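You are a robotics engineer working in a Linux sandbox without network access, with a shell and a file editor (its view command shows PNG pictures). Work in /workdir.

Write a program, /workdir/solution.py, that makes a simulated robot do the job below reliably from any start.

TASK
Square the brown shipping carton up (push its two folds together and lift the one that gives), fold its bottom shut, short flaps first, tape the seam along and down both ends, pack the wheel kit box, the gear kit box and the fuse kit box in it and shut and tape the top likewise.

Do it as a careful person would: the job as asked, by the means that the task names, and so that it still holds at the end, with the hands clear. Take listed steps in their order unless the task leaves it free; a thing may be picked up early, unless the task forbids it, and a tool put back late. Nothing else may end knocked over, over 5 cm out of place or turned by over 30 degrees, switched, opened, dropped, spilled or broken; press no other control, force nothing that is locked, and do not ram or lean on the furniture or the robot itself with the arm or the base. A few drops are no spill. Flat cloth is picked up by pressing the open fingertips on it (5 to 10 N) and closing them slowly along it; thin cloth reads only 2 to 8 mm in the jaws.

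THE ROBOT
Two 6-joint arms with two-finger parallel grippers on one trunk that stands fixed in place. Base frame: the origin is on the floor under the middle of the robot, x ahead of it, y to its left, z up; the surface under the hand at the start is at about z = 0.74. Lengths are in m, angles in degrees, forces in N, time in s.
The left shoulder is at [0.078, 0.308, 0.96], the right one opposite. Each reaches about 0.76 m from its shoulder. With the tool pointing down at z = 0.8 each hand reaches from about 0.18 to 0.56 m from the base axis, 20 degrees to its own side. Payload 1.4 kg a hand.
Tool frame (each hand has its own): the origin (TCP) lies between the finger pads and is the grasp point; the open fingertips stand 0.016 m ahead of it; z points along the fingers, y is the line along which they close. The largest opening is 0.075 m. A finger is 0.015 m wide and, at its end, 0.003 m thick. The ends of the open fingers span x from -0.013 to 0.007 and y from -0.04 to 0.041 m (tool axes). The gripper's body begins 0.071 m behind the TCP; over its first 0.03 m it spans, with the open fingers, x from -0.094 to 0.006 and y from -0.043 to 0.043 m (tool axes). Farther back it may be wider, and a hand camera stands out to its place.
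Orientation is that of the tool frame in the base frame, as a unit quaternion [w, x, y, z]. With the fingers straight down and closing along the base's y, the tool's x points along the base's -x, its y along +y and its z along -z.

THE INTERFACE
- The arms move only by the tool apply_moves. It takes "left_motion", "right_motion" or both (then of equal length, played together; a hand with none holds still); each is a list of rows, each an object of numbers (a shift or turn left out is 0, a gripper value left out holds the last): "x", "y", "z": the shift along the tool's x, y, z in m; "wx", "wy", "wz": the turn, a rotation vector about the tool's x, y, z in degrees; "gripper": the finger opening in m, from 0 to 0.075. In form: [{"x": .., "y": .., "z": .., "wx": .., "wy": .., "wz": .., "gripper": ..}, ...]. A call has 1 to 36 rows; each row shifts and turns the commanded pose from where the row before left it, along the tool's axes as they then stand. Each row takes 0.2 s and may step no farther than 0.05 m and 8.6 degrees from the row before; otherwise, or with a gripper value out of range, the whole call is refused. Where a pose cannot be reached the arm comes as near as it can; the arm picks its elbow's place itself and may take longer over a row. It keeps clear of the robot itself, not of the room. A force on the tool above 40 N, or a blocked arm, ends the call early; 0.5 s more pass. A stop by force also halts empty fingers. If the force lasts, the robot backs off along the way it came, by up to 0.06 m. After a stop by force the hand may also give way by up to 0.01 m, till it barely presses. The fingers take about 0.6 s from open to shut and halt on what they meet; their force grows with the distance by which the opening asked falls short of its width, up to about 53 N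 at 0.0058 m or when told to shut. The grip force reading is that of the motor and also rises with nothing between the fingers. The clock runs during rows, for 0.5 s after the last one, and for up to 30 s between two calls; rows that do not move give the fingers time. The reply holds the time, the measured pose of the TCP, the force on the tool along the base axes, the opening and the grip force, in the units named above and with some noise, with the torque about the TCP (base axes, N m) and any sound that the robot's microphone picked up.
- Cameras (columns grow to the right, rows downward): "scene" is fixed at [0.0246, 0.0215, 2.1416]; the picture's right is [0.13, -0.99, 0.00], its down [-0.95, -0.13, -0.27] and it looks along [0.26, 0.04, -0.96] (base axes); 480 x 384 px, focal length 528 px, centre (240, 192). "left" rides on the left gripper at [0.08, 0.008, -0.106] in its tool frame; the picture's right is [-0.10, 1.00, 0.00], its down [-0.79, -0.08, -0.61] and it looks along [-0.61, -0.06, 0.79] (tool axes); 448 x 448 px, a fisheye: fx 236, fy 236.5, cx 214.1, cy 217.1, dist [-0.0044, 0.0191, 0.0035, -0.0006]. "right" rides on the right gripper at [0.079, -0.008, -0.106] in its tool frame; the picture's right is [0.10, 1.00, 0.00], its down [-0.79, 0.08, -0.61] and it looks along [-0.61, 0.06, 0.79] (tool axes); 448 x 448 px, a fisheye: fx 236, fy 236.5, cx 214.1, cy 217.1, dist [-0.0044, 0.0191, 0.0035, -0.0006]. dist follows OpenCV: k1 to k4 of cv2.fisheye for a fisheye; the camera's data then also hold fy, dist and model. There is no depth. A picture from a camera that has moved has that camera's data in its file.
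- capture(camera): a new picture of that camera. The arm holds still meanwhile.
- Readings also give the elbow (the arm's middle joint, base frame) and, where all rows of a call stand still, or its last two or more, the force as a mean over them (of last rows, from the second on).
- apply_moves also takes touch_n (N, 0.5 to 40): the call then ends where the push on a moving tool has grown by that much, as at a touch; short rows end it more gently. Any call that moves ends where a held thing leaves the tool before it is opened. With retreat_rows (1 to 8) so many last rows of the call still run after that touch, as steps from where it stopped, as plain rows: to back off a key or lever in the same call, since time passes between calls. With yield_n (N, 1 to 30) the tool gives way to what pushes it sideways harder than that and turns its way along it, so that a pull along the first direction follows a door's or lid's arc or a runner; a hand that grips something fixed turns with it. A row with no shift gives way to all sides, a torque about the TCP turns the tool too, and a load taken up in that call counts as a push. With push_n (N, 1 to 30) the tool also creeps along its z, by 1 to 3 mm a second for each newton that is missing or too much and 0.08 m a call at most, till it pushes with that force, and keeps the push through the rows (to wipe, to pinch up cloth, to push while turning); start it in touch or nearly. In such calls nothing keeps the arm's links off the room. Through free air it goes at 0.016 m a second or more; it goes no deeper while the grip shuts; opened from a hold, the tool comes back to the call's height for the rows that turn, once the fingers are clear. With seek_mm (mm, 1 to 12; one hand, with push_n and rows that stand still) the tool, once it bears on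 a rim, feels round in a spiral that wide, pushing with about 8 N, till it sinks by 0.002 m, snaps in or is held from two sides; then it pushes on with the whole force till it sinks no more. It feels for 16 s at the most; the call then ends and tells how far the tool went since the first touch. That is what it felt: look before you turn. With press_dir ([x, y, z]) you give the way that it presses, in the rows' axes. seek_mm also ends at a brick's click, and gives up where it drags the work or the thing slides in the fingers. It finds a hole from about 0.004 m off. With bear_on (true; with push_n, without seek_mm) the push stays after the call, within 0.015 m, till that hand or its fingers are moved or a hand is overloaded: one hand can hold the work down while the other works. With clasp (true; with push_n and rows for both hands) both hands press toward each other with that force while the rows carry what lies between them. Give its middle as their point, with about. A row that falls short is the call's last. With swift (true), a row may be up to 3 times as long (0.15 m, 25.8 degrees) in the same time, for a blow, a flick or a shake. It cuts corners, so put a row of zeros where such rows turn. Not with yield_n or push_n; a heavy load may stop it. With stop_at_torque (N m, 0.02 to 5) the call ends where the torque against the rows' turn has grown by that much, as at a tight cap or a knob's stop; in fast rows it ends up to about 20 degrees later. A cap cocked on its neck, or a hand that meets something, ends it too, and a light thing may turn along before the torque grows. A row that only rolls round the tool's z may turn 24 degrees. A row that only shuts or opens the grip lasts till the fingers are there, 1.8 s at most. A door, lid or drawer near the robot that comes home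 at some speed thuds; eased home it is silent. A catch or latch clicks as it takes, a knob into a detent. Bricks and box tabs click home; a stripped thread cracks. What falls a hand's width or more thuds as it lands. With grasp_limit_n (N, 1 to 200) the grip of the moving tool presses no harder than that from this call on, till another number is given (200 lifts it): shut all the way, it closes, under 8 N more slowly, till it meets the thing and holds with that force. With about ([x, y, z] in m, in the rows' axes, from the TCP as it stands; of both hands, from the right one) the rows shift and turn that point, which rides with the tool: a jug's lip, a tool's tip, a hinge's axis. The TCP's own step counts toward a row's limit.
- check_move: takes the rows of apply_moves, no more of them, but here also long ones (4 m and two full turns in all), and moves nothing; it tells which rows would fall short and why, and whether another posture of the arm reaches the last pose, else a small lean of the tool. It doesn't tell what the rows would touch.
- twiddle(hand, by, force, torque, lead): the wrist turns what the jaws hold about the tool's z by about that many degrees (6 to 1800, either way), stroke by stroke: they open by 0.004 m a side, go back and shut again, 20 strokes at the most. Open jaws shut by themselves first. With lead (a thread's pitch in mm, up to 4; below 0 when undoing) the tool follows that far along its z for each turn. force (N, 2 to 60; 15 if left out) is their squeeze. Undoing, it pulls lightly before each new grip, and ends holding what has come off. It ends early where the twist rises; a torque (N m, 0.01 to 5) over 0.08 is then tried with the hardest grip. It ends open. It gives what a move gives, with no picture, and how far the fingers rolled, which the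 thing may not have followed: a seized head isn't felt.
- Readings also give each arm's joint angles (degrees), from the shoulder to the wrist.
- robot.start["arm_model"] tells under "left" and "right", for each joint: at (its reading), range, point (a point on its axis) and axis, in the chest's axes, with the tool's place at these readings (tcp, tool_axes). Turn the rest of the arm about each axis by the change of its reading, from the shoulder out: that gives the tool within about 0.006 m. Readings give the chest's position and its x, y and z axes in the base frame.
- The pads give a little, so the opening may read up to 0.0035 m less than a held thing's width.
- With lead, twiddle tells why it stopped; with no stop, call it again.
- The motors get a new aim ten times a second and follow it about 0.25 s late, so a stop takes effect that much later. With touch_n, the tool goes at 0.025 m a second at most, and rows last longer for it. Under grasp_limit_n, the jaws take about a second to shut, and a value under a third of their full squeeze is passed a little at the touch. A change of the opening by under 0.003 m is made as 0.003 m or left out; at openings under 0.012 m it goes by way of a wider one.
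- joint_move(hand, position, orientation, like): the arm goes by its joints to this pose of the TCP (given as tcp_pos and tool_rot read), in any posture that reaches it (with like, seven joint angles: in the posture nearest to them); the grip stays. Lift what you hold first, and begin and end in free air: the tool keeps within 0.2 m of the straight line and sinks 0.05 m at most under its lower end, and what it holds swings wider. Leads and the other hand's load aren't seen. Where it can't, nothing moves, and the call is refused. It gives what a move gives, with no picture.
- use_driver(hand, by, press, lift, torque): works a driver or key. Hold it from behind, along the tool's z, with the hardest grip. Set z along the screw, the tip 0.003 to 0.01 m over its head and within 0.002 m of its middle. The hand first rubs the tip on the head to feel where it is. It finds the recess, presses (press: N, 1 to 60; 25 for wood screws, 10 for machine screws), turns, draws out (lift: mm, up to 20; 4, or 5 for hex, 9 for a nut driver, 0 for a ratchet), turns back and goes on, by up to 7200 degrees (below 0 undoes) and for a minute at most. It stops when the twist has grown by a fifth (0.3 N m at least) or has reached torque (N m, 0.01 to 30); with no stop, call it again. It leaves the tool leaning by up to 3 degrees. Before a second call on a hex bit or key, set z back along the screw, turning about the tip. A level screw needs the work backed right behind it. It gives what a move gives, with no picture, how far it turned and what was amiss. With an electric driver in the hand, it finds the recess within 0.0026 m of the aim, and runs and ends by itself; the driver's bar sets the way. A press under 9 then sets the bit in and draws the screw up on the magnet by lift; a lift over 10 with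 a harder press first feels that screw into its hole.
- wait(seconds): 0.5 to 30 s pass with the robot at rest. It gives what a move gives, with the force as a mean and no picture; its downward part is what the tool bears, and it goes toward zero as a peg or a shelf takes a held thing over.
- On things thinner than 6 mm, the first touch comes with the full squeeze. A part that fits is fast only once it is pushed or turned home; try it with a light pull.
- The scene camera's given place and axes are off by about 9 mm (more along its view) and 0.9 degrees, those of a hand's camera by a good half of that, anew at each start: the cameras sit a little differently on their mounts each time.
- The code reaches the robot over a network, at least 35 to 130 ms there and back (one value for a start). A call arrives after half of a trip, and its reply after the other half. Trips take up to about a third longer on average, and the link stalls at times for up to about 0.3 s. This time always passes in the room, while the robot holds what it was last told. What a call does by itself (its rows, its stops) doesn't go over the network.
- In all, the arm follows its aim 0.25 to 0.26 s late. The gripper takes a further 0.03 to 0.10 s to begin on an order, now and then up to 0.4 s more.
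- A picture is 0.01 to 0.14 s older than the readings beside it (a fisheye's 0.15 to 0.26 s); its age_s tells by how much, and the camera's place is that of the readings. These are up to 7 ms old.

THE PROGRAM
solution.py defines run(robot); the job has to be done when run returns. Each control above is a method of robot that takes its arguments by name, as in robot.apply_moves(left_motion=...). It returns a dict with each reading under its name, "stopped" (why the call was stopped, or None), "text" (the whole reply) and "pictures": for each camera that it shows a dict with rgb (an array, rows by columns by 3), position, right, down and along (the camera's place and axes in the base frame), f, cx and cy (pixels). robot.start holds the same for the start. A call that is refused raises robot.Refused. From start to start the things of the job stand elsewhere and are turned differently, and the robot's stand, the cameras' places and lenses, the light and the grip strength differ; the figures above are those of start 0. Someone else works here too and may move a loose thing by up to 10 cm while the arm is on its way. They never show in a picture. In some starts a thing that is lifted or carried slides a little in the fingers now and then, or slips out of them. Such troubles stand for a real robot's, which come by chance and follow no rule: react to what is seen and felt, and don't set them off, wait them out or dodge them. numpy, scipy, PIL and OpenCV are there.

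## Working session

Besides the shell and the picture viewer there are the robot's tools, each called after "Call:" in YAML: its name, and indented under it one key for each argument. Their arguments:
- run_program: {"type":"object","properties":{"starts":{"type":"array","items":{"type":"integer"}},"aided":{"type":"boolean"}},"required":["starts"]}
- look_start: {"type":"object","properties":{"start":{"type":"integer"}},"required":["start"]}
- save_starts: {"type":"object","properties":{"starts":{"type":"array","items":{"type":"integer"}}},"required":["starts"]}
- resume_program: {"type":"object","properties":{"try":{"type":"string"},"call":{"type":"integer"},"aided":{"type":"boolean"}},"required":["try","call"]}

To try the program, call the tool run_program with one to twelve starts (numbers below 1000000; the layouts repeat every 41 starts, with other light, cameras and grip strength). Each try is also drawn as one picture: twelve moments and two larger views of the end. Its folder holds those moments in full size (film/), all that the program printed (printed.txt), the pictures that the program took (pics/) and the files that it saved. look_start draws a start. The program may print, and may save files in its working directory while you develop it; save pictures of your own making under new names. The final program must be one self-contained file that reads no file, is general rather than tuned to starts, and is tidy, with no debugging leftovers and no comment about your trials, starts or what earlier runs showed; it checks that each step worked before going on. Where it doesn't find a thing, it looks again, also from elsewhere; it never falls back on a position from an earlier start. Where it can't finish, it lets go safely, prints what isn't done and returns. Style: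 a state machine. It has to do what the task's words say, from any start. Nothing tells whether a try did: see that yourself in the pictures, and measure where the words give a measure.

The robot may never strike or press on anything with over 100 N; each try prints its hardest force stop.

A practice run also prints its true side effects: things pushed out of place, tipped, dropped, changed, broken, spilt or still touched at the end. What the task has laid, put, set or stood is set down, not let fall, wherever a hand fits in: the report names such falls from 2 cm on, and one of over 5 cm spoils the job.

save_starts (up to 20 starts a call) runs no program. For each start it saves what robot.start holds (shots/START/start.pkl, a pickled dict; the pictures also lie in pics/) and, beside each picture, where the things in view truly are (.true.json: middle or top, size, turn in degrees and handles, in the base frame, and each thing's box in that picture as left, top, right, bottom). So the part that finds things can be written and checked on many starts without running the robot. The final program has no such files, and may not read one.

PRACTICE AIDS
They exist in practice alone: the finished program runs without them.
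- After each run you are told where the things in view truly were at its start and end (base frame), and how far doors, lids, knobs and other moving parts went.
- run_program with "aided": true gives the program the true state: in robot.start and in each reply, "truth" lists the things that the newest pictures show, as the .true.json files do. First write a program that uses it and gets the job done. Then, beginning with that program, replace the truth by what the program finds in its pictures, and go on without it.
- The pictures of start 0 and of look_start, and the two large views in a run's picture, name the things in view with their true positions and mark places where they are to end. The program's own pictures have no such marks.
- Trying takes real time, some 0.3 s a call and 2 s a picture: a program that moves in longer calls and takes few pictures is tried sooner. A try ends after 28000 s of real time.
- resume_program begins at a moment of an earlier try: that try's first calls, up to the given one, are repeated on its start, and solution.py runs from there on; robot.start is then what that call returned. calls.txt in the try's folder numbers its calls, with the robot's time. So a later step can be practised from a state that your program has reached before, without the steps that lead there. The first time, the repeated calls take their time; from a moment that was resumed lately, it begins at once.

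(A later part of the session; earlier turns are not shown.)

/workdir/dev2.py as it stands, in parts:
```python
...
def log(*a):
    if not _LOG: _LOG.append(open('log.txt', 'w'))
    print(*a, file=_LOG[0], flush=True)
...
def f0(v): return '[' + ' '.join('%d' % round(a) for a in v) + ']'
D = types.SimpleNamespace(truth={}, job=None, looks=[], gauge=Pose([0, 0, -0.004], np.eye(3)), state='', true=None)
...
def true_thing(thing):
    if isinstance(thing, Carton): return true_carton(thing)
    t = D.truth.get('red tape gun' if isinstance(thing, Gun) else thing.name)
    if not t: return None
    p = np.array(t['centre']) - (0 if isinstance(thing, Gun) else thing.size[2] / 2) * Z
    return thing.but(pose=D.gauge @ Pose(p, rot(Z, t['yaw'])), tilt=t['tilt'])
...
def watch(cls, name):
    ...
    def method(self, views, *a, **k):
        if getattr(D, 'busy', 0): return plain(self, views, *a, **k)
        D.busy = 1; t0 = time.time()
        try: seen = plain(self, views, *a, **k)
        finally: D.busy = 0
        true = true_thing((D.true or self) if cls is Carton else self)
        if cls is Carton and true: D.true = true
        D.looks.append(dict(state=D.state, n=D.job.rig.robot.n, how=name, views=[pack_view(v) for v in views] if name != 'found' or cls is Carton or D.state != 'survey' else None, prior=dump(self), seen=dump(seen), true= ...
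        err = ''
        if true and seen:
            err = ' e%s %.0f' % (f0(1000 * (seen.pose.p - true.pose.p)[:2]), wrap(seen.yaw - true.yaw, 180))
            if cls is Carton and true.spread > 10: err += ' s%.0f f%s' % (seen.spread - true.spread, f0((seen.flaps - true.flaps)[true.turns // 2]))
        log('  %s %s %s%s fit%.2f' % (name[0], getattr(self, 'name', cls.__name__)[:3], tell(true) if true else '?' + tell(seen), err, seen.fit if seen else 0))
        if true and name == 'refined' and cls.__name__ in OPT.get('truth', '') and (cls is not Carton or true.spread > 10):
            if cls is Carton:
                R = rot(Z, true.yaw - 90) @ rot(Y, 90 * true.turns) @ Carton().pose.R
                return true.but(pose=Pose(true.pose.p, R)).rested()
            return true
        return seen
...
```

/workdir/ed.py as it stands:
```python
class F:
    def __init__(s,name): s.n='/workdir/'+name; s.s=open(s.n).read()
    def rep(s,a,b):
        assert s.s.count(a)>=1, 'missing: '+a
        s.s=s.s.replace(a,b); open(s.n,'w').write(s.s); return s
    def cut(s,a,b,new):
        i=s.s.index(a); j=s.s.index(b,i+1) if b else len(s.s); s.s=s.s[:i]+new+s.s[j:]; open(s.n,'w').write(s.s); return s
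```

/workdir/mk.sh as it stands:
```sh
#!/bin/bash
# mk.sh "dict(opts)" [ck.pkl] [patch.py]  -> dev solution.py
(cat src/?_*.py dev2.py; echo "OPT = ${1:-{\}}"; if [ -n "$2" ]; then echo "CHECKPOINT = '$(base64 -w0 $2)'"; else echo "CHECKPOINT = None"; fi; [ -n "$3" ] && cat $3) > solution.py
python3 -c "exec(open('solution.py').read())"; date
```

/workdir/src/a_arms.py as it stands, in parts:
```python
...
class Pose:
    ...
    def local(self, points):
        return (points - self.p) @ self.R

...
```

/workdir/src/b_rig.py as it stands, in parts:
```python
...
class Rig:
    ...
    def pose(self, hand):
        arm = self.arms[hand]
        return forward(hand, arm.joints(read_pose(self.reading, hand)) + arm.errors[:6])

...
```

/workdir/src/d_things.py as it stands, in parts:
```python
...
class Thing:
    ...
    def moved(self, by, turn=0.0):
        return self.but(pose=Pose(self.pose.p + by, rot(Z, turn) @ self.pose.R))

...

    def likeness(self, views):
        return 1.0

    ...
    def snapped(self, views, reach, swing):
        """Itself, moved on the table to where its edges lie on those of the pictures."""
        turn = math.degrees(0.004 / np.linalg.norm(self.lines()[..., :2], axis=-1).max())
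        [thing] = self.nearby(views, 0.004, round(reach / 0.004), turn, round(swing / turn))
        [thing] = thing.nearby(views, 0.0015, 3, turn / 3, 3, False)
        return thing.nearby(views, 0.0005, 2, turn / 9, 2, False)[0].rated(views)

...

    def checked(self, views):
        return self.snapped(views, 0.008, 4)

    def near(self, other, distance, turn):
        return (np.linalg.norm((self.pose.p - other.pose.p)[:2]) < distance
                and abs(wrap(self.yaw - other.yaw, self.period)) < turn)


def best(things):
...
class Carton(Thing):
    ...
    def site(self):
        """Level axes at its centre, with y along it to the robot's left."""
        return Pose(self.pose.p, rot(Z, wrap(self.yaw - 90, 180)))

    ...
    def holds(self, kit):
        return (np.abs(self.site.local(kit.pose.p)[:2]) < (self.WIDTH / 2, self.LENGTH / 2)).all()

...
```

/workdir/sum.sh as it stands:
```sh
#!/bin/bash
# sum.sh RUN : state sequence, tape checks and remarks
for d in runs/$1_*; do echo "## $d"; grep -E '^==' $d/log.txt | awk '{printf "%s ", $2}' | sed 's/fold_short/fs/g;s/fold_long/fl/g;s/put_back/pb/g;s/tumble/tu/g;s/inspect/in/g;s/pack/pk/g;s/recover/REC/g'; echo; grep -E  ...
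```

```bash
cd /workdir; python3 - <<'E'
from ed import F
F('src/d_things.py').rep('''    def likeness(self, views):
        """Grows''','''    def checked(self, views):
        """From close by, a small error in height shows as one in size, so the height is let vary for the fit."""
        fits = (self.moved(rise * Z).snapped(views, 0.008, 4) for rise in np.arange(-0.015, 0.004, 0.003))
        seen = max(fits, key=lambda kit: kit.fit)
        return seen.moved((self.pose.p - seen.pose.p) * Z)

    def likeness(self, views):
        """Grows''')
F('dev2.py').rep("""        if cls is Carton and true: D.true = true
""","""        if cls is Carton and true: D.true = true
        if cls is Carton and true and true.turns == 3 and D.state == 'pack':
            K = {k.name[0]: f0(1000 * true.site.local(t.pose.p)) for k in D.job.kits for t in [true_thing(k)] if t and true.holds(t)}
            if K: log('  inside', K)
""")
E
./mk.sh "dict(inhand='tape:(5|25)\$|stow:7',peek='tumble:18\$')"; grep -n "def tumble" -A19 src/e_skills.py | tail -5 | cut -c1-80;  grep -n "^def tumble" src/e_skills.py
```

```text
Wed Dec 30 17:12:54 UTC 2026
152-    rig.move(clasp(site, pivot, first, 0.02))
153-    rig.move(clasp(site, pivot, first), aloft(0, low, first), step=0.008)
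154-    rig.move(*(aloft(t, low + rise * (top - low), first + roll * (last - fir
155-               for t, rise, roll in ((0.1, 0.4, 0.15), (0.5, 0.8, 0.45), (0.
156-    rig.move(clasp(after.site, end - 0.004 * Z, last, force=5.5), clasp(afte
137:def tumble(rig, carton, place):
```

Call:
run_program:
  starts: [62,78,80,142,53,64,49,121]
  aided: true

```text
start 62: the program ran to its end; ended at 1173 s after 510 calls; force stops 0; side effects: none; picture: runs/068_start62/film.png
truly, at the start (base frame, m): brown shipping carton middle [0.473, -0.085, 0.742], turned -76.0 degrees; wheel kit box middle [0.475, 0.285, 0.765], turned -90.0 degrees; brown shipping carton inside top [0.43, -0.095, 0.818], turned -76.0 degrees; gear kit box middle [0.567, 0.285, 0.768], turned -90.0 degrees; fuse kit box middle [0.387, 0.285, 0.762], turned -90.0 degrees; oak board middle [0.4, 0.54, 0.865], turned -90.0 degrees; battery lead middle [0.494, 0.723, 0.854], turned -90.0 degrees; brown shipping carton left bottom flap middle [0.383, -0.07, 0.748], turned to 0.0 degrees (shut 90.0, open 0.0); sanding block middle [0.56, 0.5, 0.865], turned -90.0 degrees; brown shipping carton front bottom flap middle [0.387, -0.105, 0.742], turned to 0.0 degrees (shut 90.0, open 0.0); battery lead middle [0.53, 0.723, 0.854], turned -90.0 degrees; brown shipping carton left wall middle [0.465, -0.05, 0.748], turned to 2.0 degrees (shut 90.0, open 0.0); brown shipping carton back bottom flap middle [0.422, -0.251, 0.751], turned to 0.0 degrees (shut 90.0, open 0.0); brown shipping carton left top flap middle [0.548, -0.031, 0.748], turned to 0.0 degrees (shut 90.0, open 0.0); brown shipping carton back wall middle [0.508, -0.23, 0.751], turned to 178.0 degrees (shut 90.0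, open 0.0); order board middle [0.475, 0.285, 0.744], turned -90.0 degrees
truly, at the end (base frame, m): brown shipping carton middle [0.495, -0.086, 0.792], turned -47.0 degrees; brown shipping carton left top flap middle [0.39, -0.085, 0.839], turned to 90.0 degrees (shut 90.0, open 0.0); brown shipping carton back top flap middle [0.412, -0.166, 0.843], turned to 90.3 degrees (shut 90.0, open 0.0); brown shipping carton front top flap middle [0.467, -0.112, 0.843], turned to 90.3 degrees (shut 90.0, open 0.0); brown shipping carton left wall middle [0.363, -0.057, 0.792], turned to 89.2 degrees (shut 90.0, open 0.0); brown shipping carton right top flap middle [0.489, -0.193, 0.839], turned to 90.0 degrees (shut 90.0, open 0.0); brown shipping carton back wall middle [0.384, -0.192, 0.792], turned to 90.8 degrees (shut 90.0, open 0.0); brown shipping carton right wall middle [0.516, -0.221, 0.792], turned to 89.2 degrees (shut 90.0, open 0.0); red tape gun middle [0.462, -0.444, 0.769], turned -6.0 degrees; order board middle [0.475, 0.285, 0.744], turned -90.0 degrees; carton leaflet middle [0.739, 0.111, 0.873], turned -90.0 degrees
truly, parts that move: brown shipping carton left bottom flap turns from 90 (shut) to 0 (open) degrees: 0 at the start, 0 to 162.3 on the way, 89.7 at the end; brown shipping carton front bottom flap turns from 90 (shut) to 0 (open) degrees: 0 at the start, -0.9 to 90.5 on the way, 90 at the end; brown shipping carton left wall turns from 90 (shut) to 0 (open) degrees: 2 at the start, 2 to 135 on the way, 89.2 at the end; brown shipping carton back bottom flap turns from 90 (shut) to 0 (open) degrees: 0 at the start, -0.1 to 90.5 on the way, 90 at the end; brown shipping carton left top flap turns from 90 (shut) to 0 (open) degrees: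 0 at the start, 0 to 146.3 on the way, 90 at the end; brown shipping carton back wall turns from 90 (shut) to 0 (open) degrees: 178 at the start, 45 to 178 on the way, 90.8 at the end; brown shipping carton back top flap turns from 90 (shut) to 0 (open) degrees: 0 at the start, -1.6 to 90.3 on the way, 90.3 at the end; brown shipping carton front top flap turns from 90 (shut) to 0 (open) degrees: 0 at the start, -1.4 to 90.3 on the way, 90.3 at the end

start 78: the program ran to its end; ended at 1229 s after 538 calls; force stops 0; side effects: none; picture: runs/068_start78/film.png
truly, at the start (base frame, m): brown shipping carton middle [0.517, -0.184, 0.742], turned -99.0 degrees; wheel kit box middle [0.475, 0.185, 0.765], turned -90.0 degrees; brown shipping carton inside top [0.473, -0.177, 0.818], turned -99.0 degrees; gear kit box middle [0.567, 0.185, 0.768], turned -90.0 degrees; fuse kit box middle [0.387, 0.185, 0.762], turned -90.0 degrees; oak board middle [0.4, 0.44, 0.865], turned -90.0 degrees; battery lead middle [0.494, 0.623, 0.854], turned -90.0 degrees; battery lead middle [0.53, 0.623, 0.854], turned -90.0 degrees; sanding block middle [0.56, 0.4, 0.865], turned -90.0 degrees; brown shipping carton front bottom flap middle [0.429, -0.17, 0.742], turned to 0.0 degrees (shut 90.0, open 0.0); brown shipping carton left bottom flap middle [0.439, -0.136, 0.748], turned to 0.0 degrees (shut 90.0, open 0.0); brown shipping carton back bottom flap middle [0.405, -0.318, 0.751], turned to 0.0 degrees (shut 90.0, open 0.0); brown shipping carton left wall middle [0.522, -0.15, 0.748], turned to 2.0 degrees (shut 90.0, open 0.0); brown shipping carton back wall middle [0.492, -0.332, 0.751], turned to 178.0 degrees (shut 90.0, open 0.0); heat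 gun switch middle [0.71, 0.58, 0.9], turned to -7.0 degrees (shut -7.0, open 7.0); wax tin middle [0.7, 0.39, 0.862], turned -90.0 degrees
truly, at the end (base frame, m): brown shipping carton middle [0.509, -0.095, 0.792], turned -47.0 degrees; brown shipping carton left top flap middle [0.404, -0.093, 0.839], turned to 90.0 degrees (shut 90.0, open 0.0); brown shipping carton back top flap middle [0.425, -0.174, 0.843], turned to 90.3 degrees (shut 90.0, open 0.0); brown shipping carton front top flap middle [0.481, -0.121, 0.843], turned to 90.3 degrees (shut 90.0, open 0.0); brown shipping carton left wall middle [0.377, -0.065, 0.792], turned to 89.2 degrees (shut 90.0, open 0.0); brown shipping carton right top flap middle [0.503, -0.202, 0.839], turned to 90.0 degrees (shut 90.0, open 0.0); brown shipping carton back wall middle [0.397, -0.2, 0.792], turned to 90.8 degrees (shut 90.0, open 0.0); brown shipping carton right wall middle [0.529, -0.23, 0.792], turned to 89.2 degrees (shut 90.0, open 0.0); order board middle [0.475, 0.185, 0.744], turned -90.0 degrees; carton leaflet middle [0.756, 0.048, 0.873], turned -90.0 degrees
truly, parts that move: brown shipping carton front bottom flap turns from 90 (shut) to 0 (open) degrees: 0 at the start, -1 to 90.5 on the way, 90 at the end; brown shipping carton left bottom flap turns from 90 (shut) to 0 (open) degrees: 0 at the start, 0 to 162.7 on the way, 89.7 at the end; brown shipping carton back bottom flap turns from 90 (shut) to 0 (open) degrees: 0 at the start, -3.7 to 90.5 on the way, 90 at the end; brown shipping carton left wall turns from 90 (shut) to 0 (open) degrees: 2 at the start, 2 to 135 on the way, 89.2 at the end; brown shipping carton back wall turns from 90 (shut) to 0 (open) degrees: 178 at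 the start, 45 to 178 on the way, 90.8 at the end; heat gun switch turns from -7 (shut) to 7 (open) degrees: -7 at the start, -7 to -7 on the way, -7 at the end; brown shipping carton back top flap turns from 90 (shut) to 0 (open) degrees: 0 at the start, -2.4 to 90.3 on the way, 90.3 at the end; brown shipping carton front top flap turns from 90 (shut) to 0 (open) degrees: 0 at the start, -0.2 to 90.3 on the way, 90.3 at the end
pack: the fingers missed the wheel kit box

start 80: the program ran to its end; ended at 1151 s after 506 calls; force stops 0; side effects: none; picture: runs/068_start80/film.png
truly, at the start (base frame, m): brown shipping carton middle [0.375, -0.06, 0.742], turned -90.0 degrees; wheel kit box middle [0.375, 0.285, 0.765], turned -90.0 degrees; brown shipping carton inside top [0.33, -0.06, 0.818], turned -90.0 degrees; gear kit box middle [0.467, 0.285, 0.768], turned -90.0 degrees; fuse kit box middle [0.287, 0.285, 0.762], turned -90.0 degrees; brown shipping carton left bottom flap middle [0.29, -0.025, 0.748], turned to 0.0 degrees (shut 90.0, open 0.0); brown shipping carton front bottom flap middle [0.286, -0.06, 0.742], turned to 0.0 degrees (shut 90.0, open 0.0); brown shipping carton left wall middle [0.375, -0.025, 0.748], turned to 2.0 degrees (shut 90.0, open 0.0); brown shipping carton back bottom flap middle [0.286, -0.21, 0.751], turned to 0.0 degrees (shut 90.0, open 0.0); brown shipping carton left top flap middle [0.46, -0.025, 0.748], turned to 0.0 degrees (shut 90.0, open 0.0); brown shipping carton back wall middle [0.375, -0.21, 0.751], turned to 178.0 degrees (shut 90.0, open 0.0); brown shipping carton front top flap middle [0.464, -0.06, 0.742], turned to 0.0 degrees (shut 90.0, open 0.0); order board middle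 [0.375, 0.285, 0.744], turned -90.0 degrees; brown shipping carton back top flap middle [0.464, -0.21, 0.751], turned to 0.0 degrees (shut 90.0, open 0.0); oak board middle [0.3, 0.54, 0.865], turned -90.0 degrees; sanding block middle [0.46, 0.5, 0.865], turned -90.0 degrees
truly, at the end (base frame, m): brown shipping carton middle [0.5, -0.085, 0.792], turned -47.0 degrees; brown shipping carton left top flap middle [0.395, -0.084, 0.839], turned to 90.0 degrees (shut 90.0, open 0.0); brown shipping carton back top flap middle [0.417, -0.165, 0.843], turned to 90.3 degrees (shut 90.0, open 0.0); brown shipping carton front top flap middle [0.472, -0.111, 0.843], turned to 90.3 degrees (shut 90.0, open 0.0); brown shipping carton left wall middle [0.368, -0.057, 0.792], turned to 89.3 degrees (shut 90.0, open 0.0); brown shipping carton right top flap middle [0.495, -0.192, 0.839], turned to 90.0 degrees (shut 90.0, open 0.0); brown shipping carton back wall middle [0.389, -0.192, 0.792], turned to 90.7 degrees (shut 90.0, open 0.0); brown shipping carton right wall middle [0.521, -0.22, 0.792], turned to 89.3 degrees (shut 90.0, open 0.0); red tape gun middle [0.379, -0.43, 0.769], turned 6.0 degrees; carton leaflet middle [0.66, 0.13, 0.873], turned -90.0 degrees; order board middle [0.375, 0.285, 0.744], turned -90.0 degrees
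truly, parts that move: brown shipping carton left bottom flap turns from 90 (shut) to 0 (open) degrees: 0 at the start, 0 to 162.9 on the way, 89.7 at the end; brown shipping carton front bottom flap turns from 90 (shut) to 0 (open) degrees: 0 at the start, -1.5 to 90.5 on the way, 90 at the end; brown shipping carton left wall turns from 90 (shut) to 0 (open) degrees: 2 at the start, 2 to 135 on the way, 89.3 at the end; brown shipping carton back bottom flap turns from 90 (shut) to 0 (open) degrees: 0 at the start, -2.9 to 90.7 on the way, 90 at the end; brown shipping carton left top flap turns from 90 (shut) to 0 (open) degrees: 0 at the start, 0 to 146.2 on the way, 90 at the end; brown shipping carton back wall turns from 90 (shut) to 0 (open) degrees: 178 at the start, 45 to 178 on the way, 90.7 at the end; brown shipping carton front top flap turns from 90 (shut) to 0 (open) degrees: 0 at the start, -0.7 to 90.3 on the way, 90.3 at the end; brown shipping carton back top flap turns from 90 (shut) to 0 (open) degrees: 0 at the start, -1.7 to 90.3 on the way, 90.3 at the end

start 142: the program ran to its end; ended at 1083 s after 476 calls; force stops 0; side effects: none; picture: runs/068_start142/film.png
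truly, at the start (base frame, m): brown shipping carton middle [0.541, -0.23, 0.742], turned -100.0 degrees; wheel kit box middle [0.575, 0.135, 0.765], turned -90.0 degrees; brown shipping carton inside top [0.497, -0.222, 0.818], turned -100.0 degrees; gear kit box middle [0.667, 0.135, 0.768], turned -90.0 degrees; fuse kit box middle [0.487, 0.135, 0.762], turned -90.0 degrees; oak board middle [0.5, 0.39, 0.865], turned -90.0 degrees; brown shipping carton front bottom flap middle [0.454, -0.214, 0.742], turned to 0.0 degrees (shut 90.0, open 0.0); battery lead middle [0.594, 0.573, 0.854], turned -90.0 degrees; brown shipping carton left bottom flap middle [0.464, -0.18, 0.748], turned to 0.0 degrees (shut 90.0, open 0.0); brown shipping carton back bottom flap middle [0.427, -0.362, 0.751], turned to 0.0 degrees (shut 90.0, open 0.0); battery lead middle [0.63, 0.573, 0.854], turned -90.0 degrees; brown shipping carton left wall middle [0.547, -0.195, 0.748], turned to 2.0 degrees (shut 90.0, open 0.0); brown shipping carton back wall middle [0.514, -0.377, 0.751], turned to 178.0 degrees (shut 90.0, open 0.0); sanding block middle [0.66, 0.35, 0.865], turned -90.0 degrees; brown shipping carton left top flap middle [0.631, -0.211, 0.748], turned to 0.0 degrees (shut 90.0, open 0.0); brown shipping carton front top flap middle [0.628, -0.246, 0.742], turned to 0.0 degrees (shut 90.0, open 0.0)
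truly, at the end (base frame, m): brown shipping carton middle [0.536, -0.289, 0.792], turned -92.0 degrees; wheel kit box middle [0.482, -0.319, 0.765], turned -84.0 degrees; brown shipping carton inside top [0.459, -0.287, 0.748], turned -92.0 degrees; gear kit box middle [0.739, 0.147, 0.765], turned -80.0 degrees; fuse kit box middle [0.487, 0.135, 0.762], turned -90.0 degrees; sanding block middle [0.66, 0.35, 0.865], turned -90.0 degrees; brown shipping carton back top flap middle [0.383, -0.289, 0.881], turned to 0.7 degrees (shut 90.0, open 0.0); brown shipping carton right top flap middle [0.456, -0.401, 0.877], turned to -0.0 degrees (shut 90.0, open 0.0); order board middle [0.575, 0.135, 0.744], turned -90.0 degrees; oak board middle [0.5, 0.39, 0.865], turned -90.0 degrees; wax tin middle [0.8, 0.34, 0.862], turned -90.0 degrees; brown shipping carton front top flap middle [0.536, -0.289, 0.881], turned to -0.2 degrees (shut 90.0, open 0.0); brown shipping carton back wall middle [0.382, -0.289, 0.792], turned to 91.8 degrees (shut 90.0, open 0.0); brown shipping carton left top flap middle [0.462, -0.178, 0.877], turned to 0.7 degrees (shut 90.0, open 0.0); brown shipping carton right wall middle [0.456, -0.401, 0.792], turned to 88.2 degrees (shut 90.0, open 0.0); brown shipping carton right bottom flap middle [0.456, -0.363, 0.746], turned to 90.9 degrees (shut 90.0, open 0.0)
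truly, parts that move: brown shipping carton front bottom flap turns from 90 (shut) to 0 (open) degrees: 0 at the start, -0.8 to 90.7 on the way, 90.5 at the end; brown shipping carton left bottom flap turns from 90 (shut) to 0 (open) degrees: 0 at the start, 0 to 163.1 on the way, 95.6 at the end; brown shipping carton back bottom flap turns from 90 (shut) to 0 (open) degrees: 0 at the start, -2.5 to 90.6 on the way, 90.4 at the end; brown shipping carton left wall turns from 90 (shut) to 0 (open) degrees: 2 at the start, 2 to 135 on the way, 88.2 at the end; brown shipping carton back wall turns from 90 (shut) to 0 (open) degrees: 178 at the start, 45 to 178 on the way, 91.8 at the end; brown shipping carton left top flap turns from 90 (shut) to 0 (open) degrees: 0 at the start, 0 to 0.8 on the way, 0.7 at the end; brown shipping carton front top flap turns from 90 (shut) to 0 (open) degrees: 0 at the start, -1 to 4.1 on the way, -0.2 at the end; brown shipping carton back top flap turns from 90 (shut) to 0 (open) degrees: 0 at the start, -0.8 to 1.7 on the way, 0.7 at the end
pack: the fingers missed the gear kit box
pack: the fingers missed the gear kit box
pack: the fingers missed the gear kit box
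pack: the fingers missed the gear kit box
pack: the fingers missed the gear kit box
pack: the fingers missed the gear kit box
pack: the fingers missed the gear kit box
pack: the fingers missed the gear kit box
pack: an arm fell short
pack: the fingers missed the gear kit box
pack: the gear kit box is out of reach
pack: the gear kit box is out of reach
pack: the gear kit box is out of reach
Not done: packing the gear kit box, packing the fuse kit box, shutting and taping its top

start 53: the program ran to its end; ended at 1231 s after 540 calls; force stops 0; side effects: none; picture: runs/068_start53/film.png
truly, at the start (base frame, m): brown shipping carton middle [0.4, -0.076, 0.742], turned -100.0 degrees; wheel kit box middle [0.425, 0.285, 0.765], turned -90.0 degrees; brown shipping carton inside top [0.357, -0.069, 0.818], turned -100.0 degrees; gear kit box middle [0.517, 0.285, 0.768], turned -90.0 degrees; fuse kit box middle [0.337, 0.285, 0.762], turned -90.0 degrees; oak board middle [0.35, 0.54, 0.865], turned -90.0 degrees; brown shipping carton front bottom flap middle [0.313, -0.061, 0.742], turned to 0.0 degrees (shut 90.0, open 0.0); brown shipping carton left bottom flap middle [0.323, -0.027, 0.748], turned to 0.0 degrees (shut 90.0, open 0.0); brown shipping carton back bottom flap middle [0.288, -0.209, 0.751], turned to 0.0 degrees (shut 90.0, open 0.0); brown shipping carton left wall middle [0.406, -0.042, 0.748], turned to 2.0 degrees (shut 90.0, open 0.0); brown shipping carton back wall middle [0.375, -0.224, 0.751], turned to 178.0 degrees (shut 90.0, open 0.0); brown shipping carton front top flap middle [0.488, -0.091, 0.742], turned to 0.0 degrees (shut 90.0, open 0.0); brown shipping carton left top flap middle [0.49, -0.056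, 0.748], turned to 0.0 degrees (shut 90.0, open 0.0); brown shipping carton back top flap middle [0.463, -0.239, 0.751], turned to 0.0 degrees (shut 90.0, open 0.0); sanding block middle [0.51, 0.5, 0.865], turned -90.0 degrees; battery lead middle [0.444, 0.723, 0.854], turned -90.0 degrees
truly, at the end (base frame, m): brown shipping carton middle [0.509, -0.087, 0.792], turned -49.0 degrees; brown shipping carton left top flap middle [0.403, -0.082, 0.839], turned to 90.2 degrees (shut 90.0, open 0.0); brown shipping carton back top flap middle [0.422, -0.164, 0.843], turned to 90.3 degrees (shut 90.0, open 0.0); brown shipping carton front top flap middle [0.48, -0.112, 0.843], turned to 90.3 degrees (shut 90.0, open 0.0); brown shipping carton right top flap middle [0.498, -0.194, 0.839], turned to 90.1 degrees (shut 90.0, open 0.0); brown shipping carton left wall middle [0.378, -0.053, 0.792], turned to 89.2 degrees (shut 90.0, open 0.0); brown shipping carton back wall middle [0.393, -0.189, 0.792], turned to 90.8 degrees (shut 90.0, open 0.0); brown shipping carton right wall middle [0.524, -0.223, 0.792], turned to 89.2 degrees (shut 90.0, open 0.0); carton leaflet middle [0.696, 0.107, 0.873], turned -91.0 degrees; red tape gun middle [0.492, -0.443, 0.769], turned 0.0 degrees; order board middle [0.425, 0.285, 0.744], turned -90.0 degrees
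truly, parts that move: brown shipping carton front bottom flap turns from 90 (shut) to 0 (open) degrees: 0 at the start, -0.2 to 90.5 on the way, 90 at the end; brown shipping carton left bottom flap turns from 90 (shut) to 0 (open) degrees: 0 at the start, 0 to 163.4 on the way, 89.7 at the end; brown shipping carton back bottom flap turns from 90 (shut) to 0 (open) degrees: 0 at the start, -2.6 to 90.6 on the way, 90 at the end; brown shipping carton left wall turns from 90 (shut) to 0 (open) degrees: 2 at the start, 2 to 135 on the way, 89.2 at the end; brown shipping carton back wall turns from 90 (shut) to 0 (open) degrees: 178 at the start, 45 to 178 on the way, 90.8 at the end; brown shipping carton front top flap turns from 90 (shut) to 0 (open) degrees: 0 at the start, -2.6 to 90.3 on the way, 90.3 at the end; brown shipping carton left top flap turns from 90 (shut) to 0 (open) degrees: 0 at the start, 0 to 146.3 on the way, 90.2 at the end; brown shipping carton back top flap turns from 90 (shut) to 0 (open) degrees: 0 at the start, -0.8 to 90.3 on the way, 90.3 at the end
tape: the tape has not taken on the end wall

start 64: the program ran to its end; ended at 1582 s after 668 calls; force stops 0; side effects: none; picture: runs/068_start64/film.png
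truly, at the start (base frame, m): brown shipping carton middle [0.435, -0.259, 0.742], turned -73.0 degrees; wheel kit box middle [0.475, 0.085, 0.765], turned -90.0 degrees; brown shipping carton inside top [0.392, -0.272, 0.818], turned -73.0 degrees; gear kit box middle [0.567, 0.085, 0.768], turned -90.0 degrees; fuse kit box middle [0.387, 0.085, 0.762], turned -90.0 degrees; oak board middle [0.4, 0.34, 0.865], turned -90.0 degrees; brown shipping carton left bottom flap middle [0.343, -0.25, 0.748], turned to 0.0 degrees (shut 90.0, open 0.0); brown shipping carton front bottom flap middle [0.35, -0.285, 0.742], turned to 0.0 degrees (shut 90.0, open 0.0); battery lead middle [0.494, 0.523, 0.854], turned -90.0 degrees; brown shipping carton left wall middle [0.425, -0.225, 0.748], turned to 2.0 degrees (shut 90.0, open 0.0); battery lead middle [0.53, 0.523, 0.854], turned -90.0 degrees; sanding block middle [0.56, 0.3, 0.865], turned -90.0 degrees; brown shipping carton back bottom flap middle [0.393, -0.428, 0.751], turned to 0.0 degrees (shut 90.0, open 0.0); brown shipping carton left top flap middle [0.506, -0.201, 0.748], turned to 0.0 degrees (shut 90.0, open 0.0); brown shipping carton back wall middle [0.478, -0.403, 0.751], turned to 178.0 degrees (shut 90.0, open 0.0); brown shipping carton front top flap middle [0.52, -0.233, 0.742], turned to 0.0 degrees (shut 90.0, open 0.0)
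truly, at the end (base frame, m): brown shipping carton middle [0.498, -0.064, 0.792], turned -42.0 degrees; wheel kit box middle [0.498, -0.113, 0.764], turned -45.0 degrees; gear kit box middle [0.421, -0.147, 0.767], turned -37.0 degrees; fuse kit box middle [0.43, -0.06, 0.761], turned -48.0 degrees; brown shipping carton front top flap middle [0.489, -0.074, 0.879], turned to 20.6 degrees (shut 90.0, open 0.0); brown shipping carton back top flap middle [0.417, -0.158, 0.867], turned to 51.2 degrees (shut 90.0, open 0.0); brown shipping carton left top flap middle [0.393, -0.073, 0.84], turned to 88.0 degrees (shut 90.0, open 0.0); brown shipping carton left wall middle [0.364, -0.048, 0.792], turned to 89.2 degrees (shut 90.0, open 0.0); brown shipping carton right top flap middle [0.502, -0.172, 0.841], turned to 87.6 degrees (shut 90.0, open 0.0); brown shipping carton back wall middle [0.397, -0.18, 0.792], turned to 90.8 degrees (shut 90.0, open 0.0); brown shipping carton right wall middle [0.531, -0.197, 0.792], turned to 89.2 degrees (shut 90.0, open 0.0); order board middle [0.475, 0.085, 0.744], turned -90.0 degrees; brown shipping carton right bottom flap middle [0.502, -0.172, 0.745], turned to 89.7 degrees (shut 90.0, open 0.0); oak board middle [0.4, 0.34, 0.865], turned -90.0 degrees; sanding block middle [0.56, 0.3, 0.865], turned -90.0 degrees; carton leaflet middle [0.738, -0.069, 0.873], turned -88.0 degrees
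truly, parts that move: brown shipping carton left bottom flap turns from 90 (shut) to 0 (open) degrees: 0 at the start, 0 to 162.6 on the way, 89.8 at the end; brown shipping carton front bottom flap turns from 90 (shut) to 0 (open) degrees: 0 at the start, -0.6 to 90.6 on the way, 90.1 at the end; brown shipping carton left wall turns from 90 (shut) to 0 (open) degrees: 2 at the start, 2 to 135 on the way, 89.2 at the end; brown shipping carton back bottom flap turns from 90 (shut) to 0 (open) degrees: 0 at the start, -4 to 90.7 on the way, 90.1 at the end; brown shipping carton left top flap turns from 90 (shut) to 0 (open) degrees: 0 at the start, -0.1 to 146.3 on the way, 88 at the end; brown shipping carton back wall turns from 90 (shut) to 0 (open) degrees: 178 at the start, 45 to 178 on the way, 90.8 at the end; brown shipping carton front top flap turns from 90 (shut) to 0 (open) degrees: 0 at the start, -0.8 to 43.4 on the way, 20.6 at the end; brown shipping carton back top flap turns from 90 (shut) to 0 (open) degrees: 0 at the start, -1.4 to 90.3 on the way, 51.2 at the end
tape: the tape has not taken on the end wall
tape: the tape has not taken on the end wall
tape: the tape has not taken on the end wall
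tape: the tape has not taken on the end wall
tape: the tape has not taken on the end wall
pack: the wheel kit box is no longer where it was
fold_long: an arm fell short
recover: it found no way there; nothing moved
recover: it found no way there; nothing moved
fold_long: an arm fell short
Not done: shutting and taping its top

start 49: the program ran to its end; ended at 1184 s after 512 calls; force stops 0; side effects: none; picture: runs/068_start49/film.png
truly, at the start (base frame, m): brown shipping carton middle [0.517, -0.105, 0.742], turned -82.0 degrees; wheel kit box middle [0.525, 0.235, 0.765], turned -90.0 degrees; brown shipping carton inside top [0.473, -0.111, 0.818], turned -82.0 degrees; gear kit box middle [0.617, 0.235, 0.768], turned -90.0 degrees; fuse kit box middle [0.437, 0.235, 0.762], turned -90.0 degrees; brown shipping carton left bottom flap middle [0.428, -0.082, 0.748], turned to 0.0 degrees (shut 90.0, open 0.0); oak board middle [0.45, 0.49, 0.865], turned -90.0 degrees; brown shipping carton front bottom flap middle [0.429, -0.117, 0.742], turned to 0.0 degrees (shut 90.0, open 0.0); brown shipping carton left wall middle [0.513, -0.07, 0.748], turned to 2.0 degrees (shut 90.0, open 0.0); brown shipping carton back bottom flap middle [0.449, -0.265, 0.751], turned to 0.0 degrees (shut 90.0, open 0.0); brown shipping carton back wall middle [0.537, -0.254, 0.751], turned to 178.0 degrees (shut 90.0, open 0.0); brown shipping carton left top flap middle [0.597, -0.059, 0.748], turned to 0.0 degrees (shut 90.0, open 0.0); brown shipping carton front top flap middle [0.605, -0.093, 0.742], turned to 0.0 degrees (shut 90.0, open 0.0); sanding block middle [0.61, 0.45, 0.865], turned -90.0 degrees; battery lead middle [0.544, 0.673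, 0.854], turned -90.0 degrees; brown shipping carton back top flap middle [0.625, -0.242, 0.751], turned to 0.0 degrees (shut 90.0, open 0.0)
truly, at the end (base frame, m): brown shipping carton middle [0.508, -0.106, 0.792], turned -51.0 degrees; brown shipping carton left top flap middle [0.403, -0.098, 0.839], turned to 90.0 degrees (shut 90.0, open 0.0); brown shipping carton back top flap middle [0.42, -0.18, 0.843], turned to 90.3 degrees (shut 90.0, open 0.0); brown shipping carton front top flap middle [0.479, -0.13, 0.843], turned to 90.3 degrees (shut 90.0, open 0.0); brown shipping carton left wall middle [0.378, -0.069, 0.792], turned to 89.3 degrees (shut 90.0, open 0.0); brown shipping carton right top flap middle [0.495, -0.213, 0.839], turned to 90.0 degrees (shut 90.0, open 0.0); brown shipping carton back wall middle [0.39, -0.204, 0.792], turned to 90.7 degrees (shut 90.0, open 0.0); brown shipping carton right wall middle [0.52, -0.242, 0.792], turned to 89.3 degrees (shut 90.0, open 0.0); order board middle [0.525, 0.235, 0.744], turned -90.0 degrees
truly, parts that move: brown shipping carton left bottom flap turns from 90 (shut) to 0 (open) degrees: 0 at the start, 0 to 163.7 on the way, 89.7 at the end; brown shipping carton front bottom flap turns from 90 (shut) to 0 (open) degrees: 0 at the start, 0 to 90.5 on the way, 90 at the end; brown shipping carton left wall turns from 90 (shut) to 0 (open) degrees: 2 at the start, 2 to 135 on the way, 89.3 at the end; brown shipping carton back bottom flap turns from 90 (shut) to 0 (open) degrees: 0 at the start, 0 to 90.6 on the way, 90 at the end; brown shipping carton back wall turns from 90 (shut) to 0 (open) degrees: 178 at the start, 45 to 178 on the way, 90.7 at the end; brown shipping carton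 left top flap turns from 90 (shut) to 0 (open) degrees: 0 at the start, 0 to 146.3 on the way, 90 at the end; brown shipping carton front top flap turns from 90 (shut) to 0 (open) degrees: 0 at the start, -0.7 to 90.3 on the way, 90.3 at the end; brown shipping carton back top flap turns from 90 (shut) to 0 (open) degrees: 0 at the start, -1.5 to 90.3 on the way, 90.3 at the end

start 121: the program ran to its end; ended at 655 s after 277 calls; force stops 0; side effects: none; picture: runs/068_start121/film.png
truly, at the start (base frame, m): brown shipping carton middle [0.375, -0.06, 0.742], turned -90.0 degrees; wheel kit box middle [0.375, 0.285, 0.765], turned -90.0 degrees; brown shipping carton inside top [0.33, -0.06, 0.818], turned -90.0 degrees; gear kit box middle [0.467, 0.285, 0.768], turned -90.0 degrees; fuse kit box middle [0.287, 0.285, 0.762], turned -90.0 degrees; brown shipping carton left bottom flap middle [0.29, -0.025, 0.748], turned to 0.0 degrees (shut 90.0, open 0.0); brown shipping carton front bottom flap middle [0.286, -0.06, 0.742], turned to 0.0 degrees (shut 90.0, open 0.0); order board middle [0.375, 0.285, 0.744], turned -90.0 degrees; brown shipping carton left wall middle [0.375, -0.025, 0.748], turned to 2.0 degrees (shut 90.0, open 0.0); brown shipping carton back bottom flap middle [0.286, -0.21, 0.751], turned to 0.0 degrees (shut 90.0, open 0.0); brown shipping carton back wall middle [0.375, -0.21, 0.751], turned to 178.0 degrees (shut 90.0, open 0.0); brown shipping carton left top flap middle [0.46, -0.025, 0.748], turned to 0.0 degrees (shut 90.0, open 0.0); brown shipping carton front top flap middle [0.464, -0.06, 0.742], turned to 0.0 degrees (shut 90.0, open 0.0); sanding block middle [0.46, 0.5, 0.865], turned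 -90.0 degrees; brown shipping carton back top flap middle [0.464, -0.21, 0.751], turned to 0.0 degrees (shut 90.0, open 0.0); oak board middle [0.3, 0.54, 0.865], turned -90.0 degrees
truly, at the end (base frame, m): brown shipping carton middle [0.446, -0.238, 0.866], turned -38.0 degrees; wheel kit box middle [0.375, 0.285, 0.765], turned -90.0 degrees; brown shipping carton inside top [0.493, -0.177, 0.911], turned -38.0 degrees; gear kit box middle [0.467, 0.285, 0.768], turned -90.0 degrees; fuse kit box middle [0.287, 0.285, 0.762], turned -90.0 degrees; brown shipping carton left bottom flap middle [0.436, -0.134, 0.908], turned to 97.9 degrees (shut 90.0, open 0.0); brown shipping carton front bottom flap middle [0.469, -0.208, 0.917], turned to 90.5 degrees (shut 90.0, open 0.0); brown shipping carton left wall middle [0.407, -0.11, 0.866], turned to 87.6 degrees (shut 90.0, open 0.0); brown shipping carton back bottom flap middle [0.521, -0.15, 0.917], turned to 90.5 degrees (shut 90.0, open 0.0); brown shipping carton right bottom flap middle [0.554, -0.223, 0.908], turned to 97.4 degrees (shut 90.0, open 0.0); brown shipping carton back wall middle [0.545, -0.12, 0.866], turned to 92.4 degrees (shut 90.0, open 0.0); brown shipping carton left top flap middle [0.407, -0.11, 0.782], turned to -0.0 degrees (shut 90.0, open 0.0); brown shipping carton front top flap middle [0.445, -0.238, 0.778], turned to -1.3 degrees (shut 90.0, open 0.0); brown shipping carton back top flap middle [0.544, -0.121, 0.778], turned to 1.6 degrees (shut 90.0, open 0.0); red tape gun middle [0.377, -0.423, 0.769], turned 8.0 degrees; carton leaflet middle [0.66, 0.13, 0.873], turned -90.0 degrees
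truly, parts that move: brown shipping carton left bottom flap turns from 90 (shut) to 0 (open) degrees: 0 at the start, 0 to 162.3 on the way, 97.9 at the end; brown shipping carton front bottom flap turns from 90 (shut) to 0 (open) degrees: 0 at the start, -0.9 to 90.5 on the way, 90.5 at the end; brown shipping carton left wall turns from 90 (shut) to 0 (open) degrees: 2 at the start, 2 to 135 on the way, 87.6 at the end; brown shipping carton back bottom flap turns from 90 (shut) to 0 (open) degrees: 0 at the start, -2.1 to 90.6 on the way, 90.5 at the end; brown shipping carton back wall turns from 90 (shut) to 0 (open) degrees: 178 at the start, 45 to 178 on the way, 92.4 at the end; brown shipping carton left top flap turns from 90 (shut) to 0 (open) degrees: 0 at the start, 0 to 0 on the way, -0 at the end; brown shipping carton front top flap turns from 90 (shut) to 0 (open) degrees: 0 at the start, -1.3 to 3.9 on the way, -1.3 at the end; brown shipping carton back top flap turns from 90 (shut) to 0 (open) degrees: 0 at the start, -1.4 to 2.2 on the way, 1.6 at the end
tumble: the right hand cannot reach [ 0.58 -0.32  0.91]
tumble: the right hand cannot reach [ 0.58 -0.32  0.91]
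tumble: the right hand cannot reach [ 0.58 -0.32  0.91]
tumble: the right hand cannot reach [ 0.58 -0.32  0.91]
tumble: the right hand cannot reach [ 0.58 -0.32  0.91]
tumble: the right hand cannot reach [ 0.58 -0.32  0.91]
tumble: the right hand cannot reach [ 0.58 -0.32  0.91]
tumble: the right hand cannot reach [ 0.58 -0.32  0.91]
Not done: packing the wheel kit box, packing the gear kit box, packing the fuse kit box, shutting and taping its top
```

```bash
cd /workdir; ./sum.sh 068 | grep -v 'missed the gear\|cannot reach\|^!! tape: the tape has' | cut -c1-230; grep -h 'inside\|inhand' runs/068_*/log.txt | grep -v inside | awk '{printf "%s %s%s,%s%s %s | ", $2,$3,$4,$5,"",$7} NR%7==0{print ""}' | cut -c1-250
```

```text
## runs/068_start121
survey lay open square tu fs fs fs fl fl fl fl tape in pb pb tu REC tu REC tu REC tu REC tu REC tu REC tu REC tu REC give_up REC end 
  tape [0.241 0.241 0.138 nan] {'rip': 12, 'snap': 1}
!! Not done: packing the wheel kit box, packing the gear kit box, packing the fuse kit box, shutting and taping its top
## runs/068_start142
survey lay open square tu fs fs fs fl fl fl fl fl tape in pb pb tu tu tu pk pk pk pk REC pk REC pk REC pk REC pk REC pk REC pk REC pk REC pk REC pk REC pk REC pk REC pk give_up REC end 
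  tape [0.203 0.203 0.118 nan] {'rip': 15, 'snap': 1}
   >> #427 left hand out of reach, approached as far as the arm can: row 1 (row 1: the arm can't take that pose from this posture; short by 0.0 m and 4.0 degrees)
!! pack: an arm fell short
!! pack: the gear kit box is out of reach
!! pack: the gear kit box is out of reach
!! pack: the gear kit box is out of reach
!! Not done: packing the gear kit box, packing the fuse kit box, shutting and taping its top
## runs/068_start49
survey lay lay open square tu fs fs fs fl fl fl fl tape in pb pb tu tu tu pk pk pk pk pk pk pk fs fs fs fs fl fl fl fl tape in pb pb end 
  tape [0.304 0.304 0.311 nan] {'rip': 13, 'snap': 1}
   >> #474 rrrsnap, rip
  tape [0.242 0.242 0.243 0.298] {'rip': 15, 'snap': 2}
## runs/068_start53
survey lay open square tu fs fs fs fl fl fl fl tape in pb pb tu tu tu pk pk pk pk pk pk pk fs fs fs fs fl fl fl fl tape REC fl fl tape in pb pb end 
  tape [0.180 0.180 0.073 nan] {'rip': 12, 'snap': 1}
   >> #496 rsnap, rip
   >> #497 snap, rrip
   >> #502 rrrsnap, rip
  tape [0.167 0.167 0.107 0.084] {'rip': 13, 'snap': 4}
## runs/068_start62
survey lay lay open square tu fs fs fs fl fl fl fl tape in pb pb tu tu tu pk pk pk pk pk pk pk fs fs fs fs fl fl fl fl tape in pb pb end 
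  tape [0.245 0.245 0.136 nan] {'rip': 12, 'snap': 1}
   >> #472 rrrsnap, rip
  tape [0.186 0.186 0.164 0.273] {'rip': 13, 'snap': 2}
## runs/068_start64
survey lay lay open square tu fs fs fs fl fl fl fl fl tape REC fl tape REC fl fl tape REC fl tape REC fl tape REC fl tape in pb pb tu tu tu pk pk pk pk REC pk pk pk pk pk pk fs fs fs fs fl fl fl REC REC REC fl fl REC give_up REC e
  tape [0.202 0.202 0.080 nan] {'rip': 13, 'snap': 1}
!! pack: the wheel kit box is no longer where it was
   >> #635 right hand out of reach, approached as far as the arm can: row 1 (row 1: the arm would meet the other arm; short by 0.004 m and 1.0 degrees)
!! fold_long: an arm fell short
!! recover: it found no way there; nothing moved
!! recover: it found no way there; nothing moved
   >> #659 left hand out of reach, approached as far as the arm can: row 3 (row 3: the arm would meet the other arm; short by 0.005 m and 1.0 degrees)
!! fold_long: an arm fell short
!! Not done: shutting and taping its top
## runs/068_start78
survey lay lay open square tu fs fs fs fl fl fl fl fl tape in pb pb tu tu tu pk pk REC pk pk pk pk pk pk fs fs fs fs fl fl fl fl tape in pb pb end 
  tape [0.200 0.200 0.077 nan] {'rip': 13, 'snap': 1}
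!! pack: the fingers missed the wheel kit box
   >> #499 snap, rip
  tape [0.177 0.177 0.104 0.282] {'rip': 14, 'snap': 2}
## runs/068_start80
survey lay open square tu fs fs fs fl fl fl fl tape in pb pb tu tu tu pk pk pk pk pk pk pk fs fs fs fs fl fl fl fl tape in pb pb end 
  tape [0.155 0.155 0.115 nan] {'rip': 10, 'snap': 1}
   >> #467 snap, rsnap, rip
  tape [0.207 0.207 0.140 0.288] {'rip': 16, 'snap': 3}
tape:5 [-17-5,1] 94/90 | tape:25 [-13-7,3] 94/90 | tape:5 [-12-4,-3] 95/91 | tape:25 [-13-10,-1] 96/93 | stow:7 [-52,3] 10/9 | tape:5 [-10-6,-1] 95/91 | tape:25 [-7-9,0] 95/92 | 
stow:7 [13,4] 10/9 | stow:7 [37,-1] 6/4 | stow:7 [44,2] 9/8 | tape:5 [-7-4,-1] 93/89 | tape:25 [-3-7,1] 93/90 | tape:5 [-9-2,4] 96/89 | tape:25 [-2-4,6] 96/90 | 
stow:7 [-41,4] 10/9 | stow:7 [02,0] 6/4 | stow:7 [00,4] 10/8 | tape:5 [-90,-1] 99/89 | tape:5 [-40,0] 95/89 | tape:25 [5-4,3] 94/90 | tape:5 [-100,1] 93/89 | 
tape:25 [0-6,5] 92/90 | stow:7 [-8-1,2] 10/9 | stow:7 [-53,-3] 5/4 | stow:7 [-10,0] 12/9 | tape:5 [-90,-2] 92/89 | tape:25 [2-4,1] 92/89 | tape:5 [-13-4,-5] 93/89 | 
tape:5 [-13-4,-3] 93/88 | tape:5 [-13-5,-9] 98/89 | tape:5 [-14-4,-2] 94/89 | tape:5 [-13-3,-4] 94/89 | tape:5 [-12-2,0] 94/89 | tape:25 [-7-5,2] 94/90 | stow:7 [-43,4] 9/9 | 
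stow:7 [-34,1] 5/5 | stow:7 [-41,-1] 11/8 | tape:5 [-14-5,0] 96/92 | tape:25 [-12-9,1] 96/92 | stow:7 [-33,4] 9/9 | stow:7 [-26,3] 6/4 | stow:7 [-23,4] 10/8 | 
tape:5 [-16-3,-1] 94/89 | tape:25 [-12-6,1] 94/90 | tape:5 [-15-8,-3] 96/89 | tape:25 [-13-10,0] 97/90 | stow:7 [-41,5] 12/9 | stow:7 [-66,-1] 4/4 | stow:7 [-30,-2] 12/8 | 
tape:5 [-19-5,-2] 94/89 | tape:25 [-15-8,1] 94/90 | 
```

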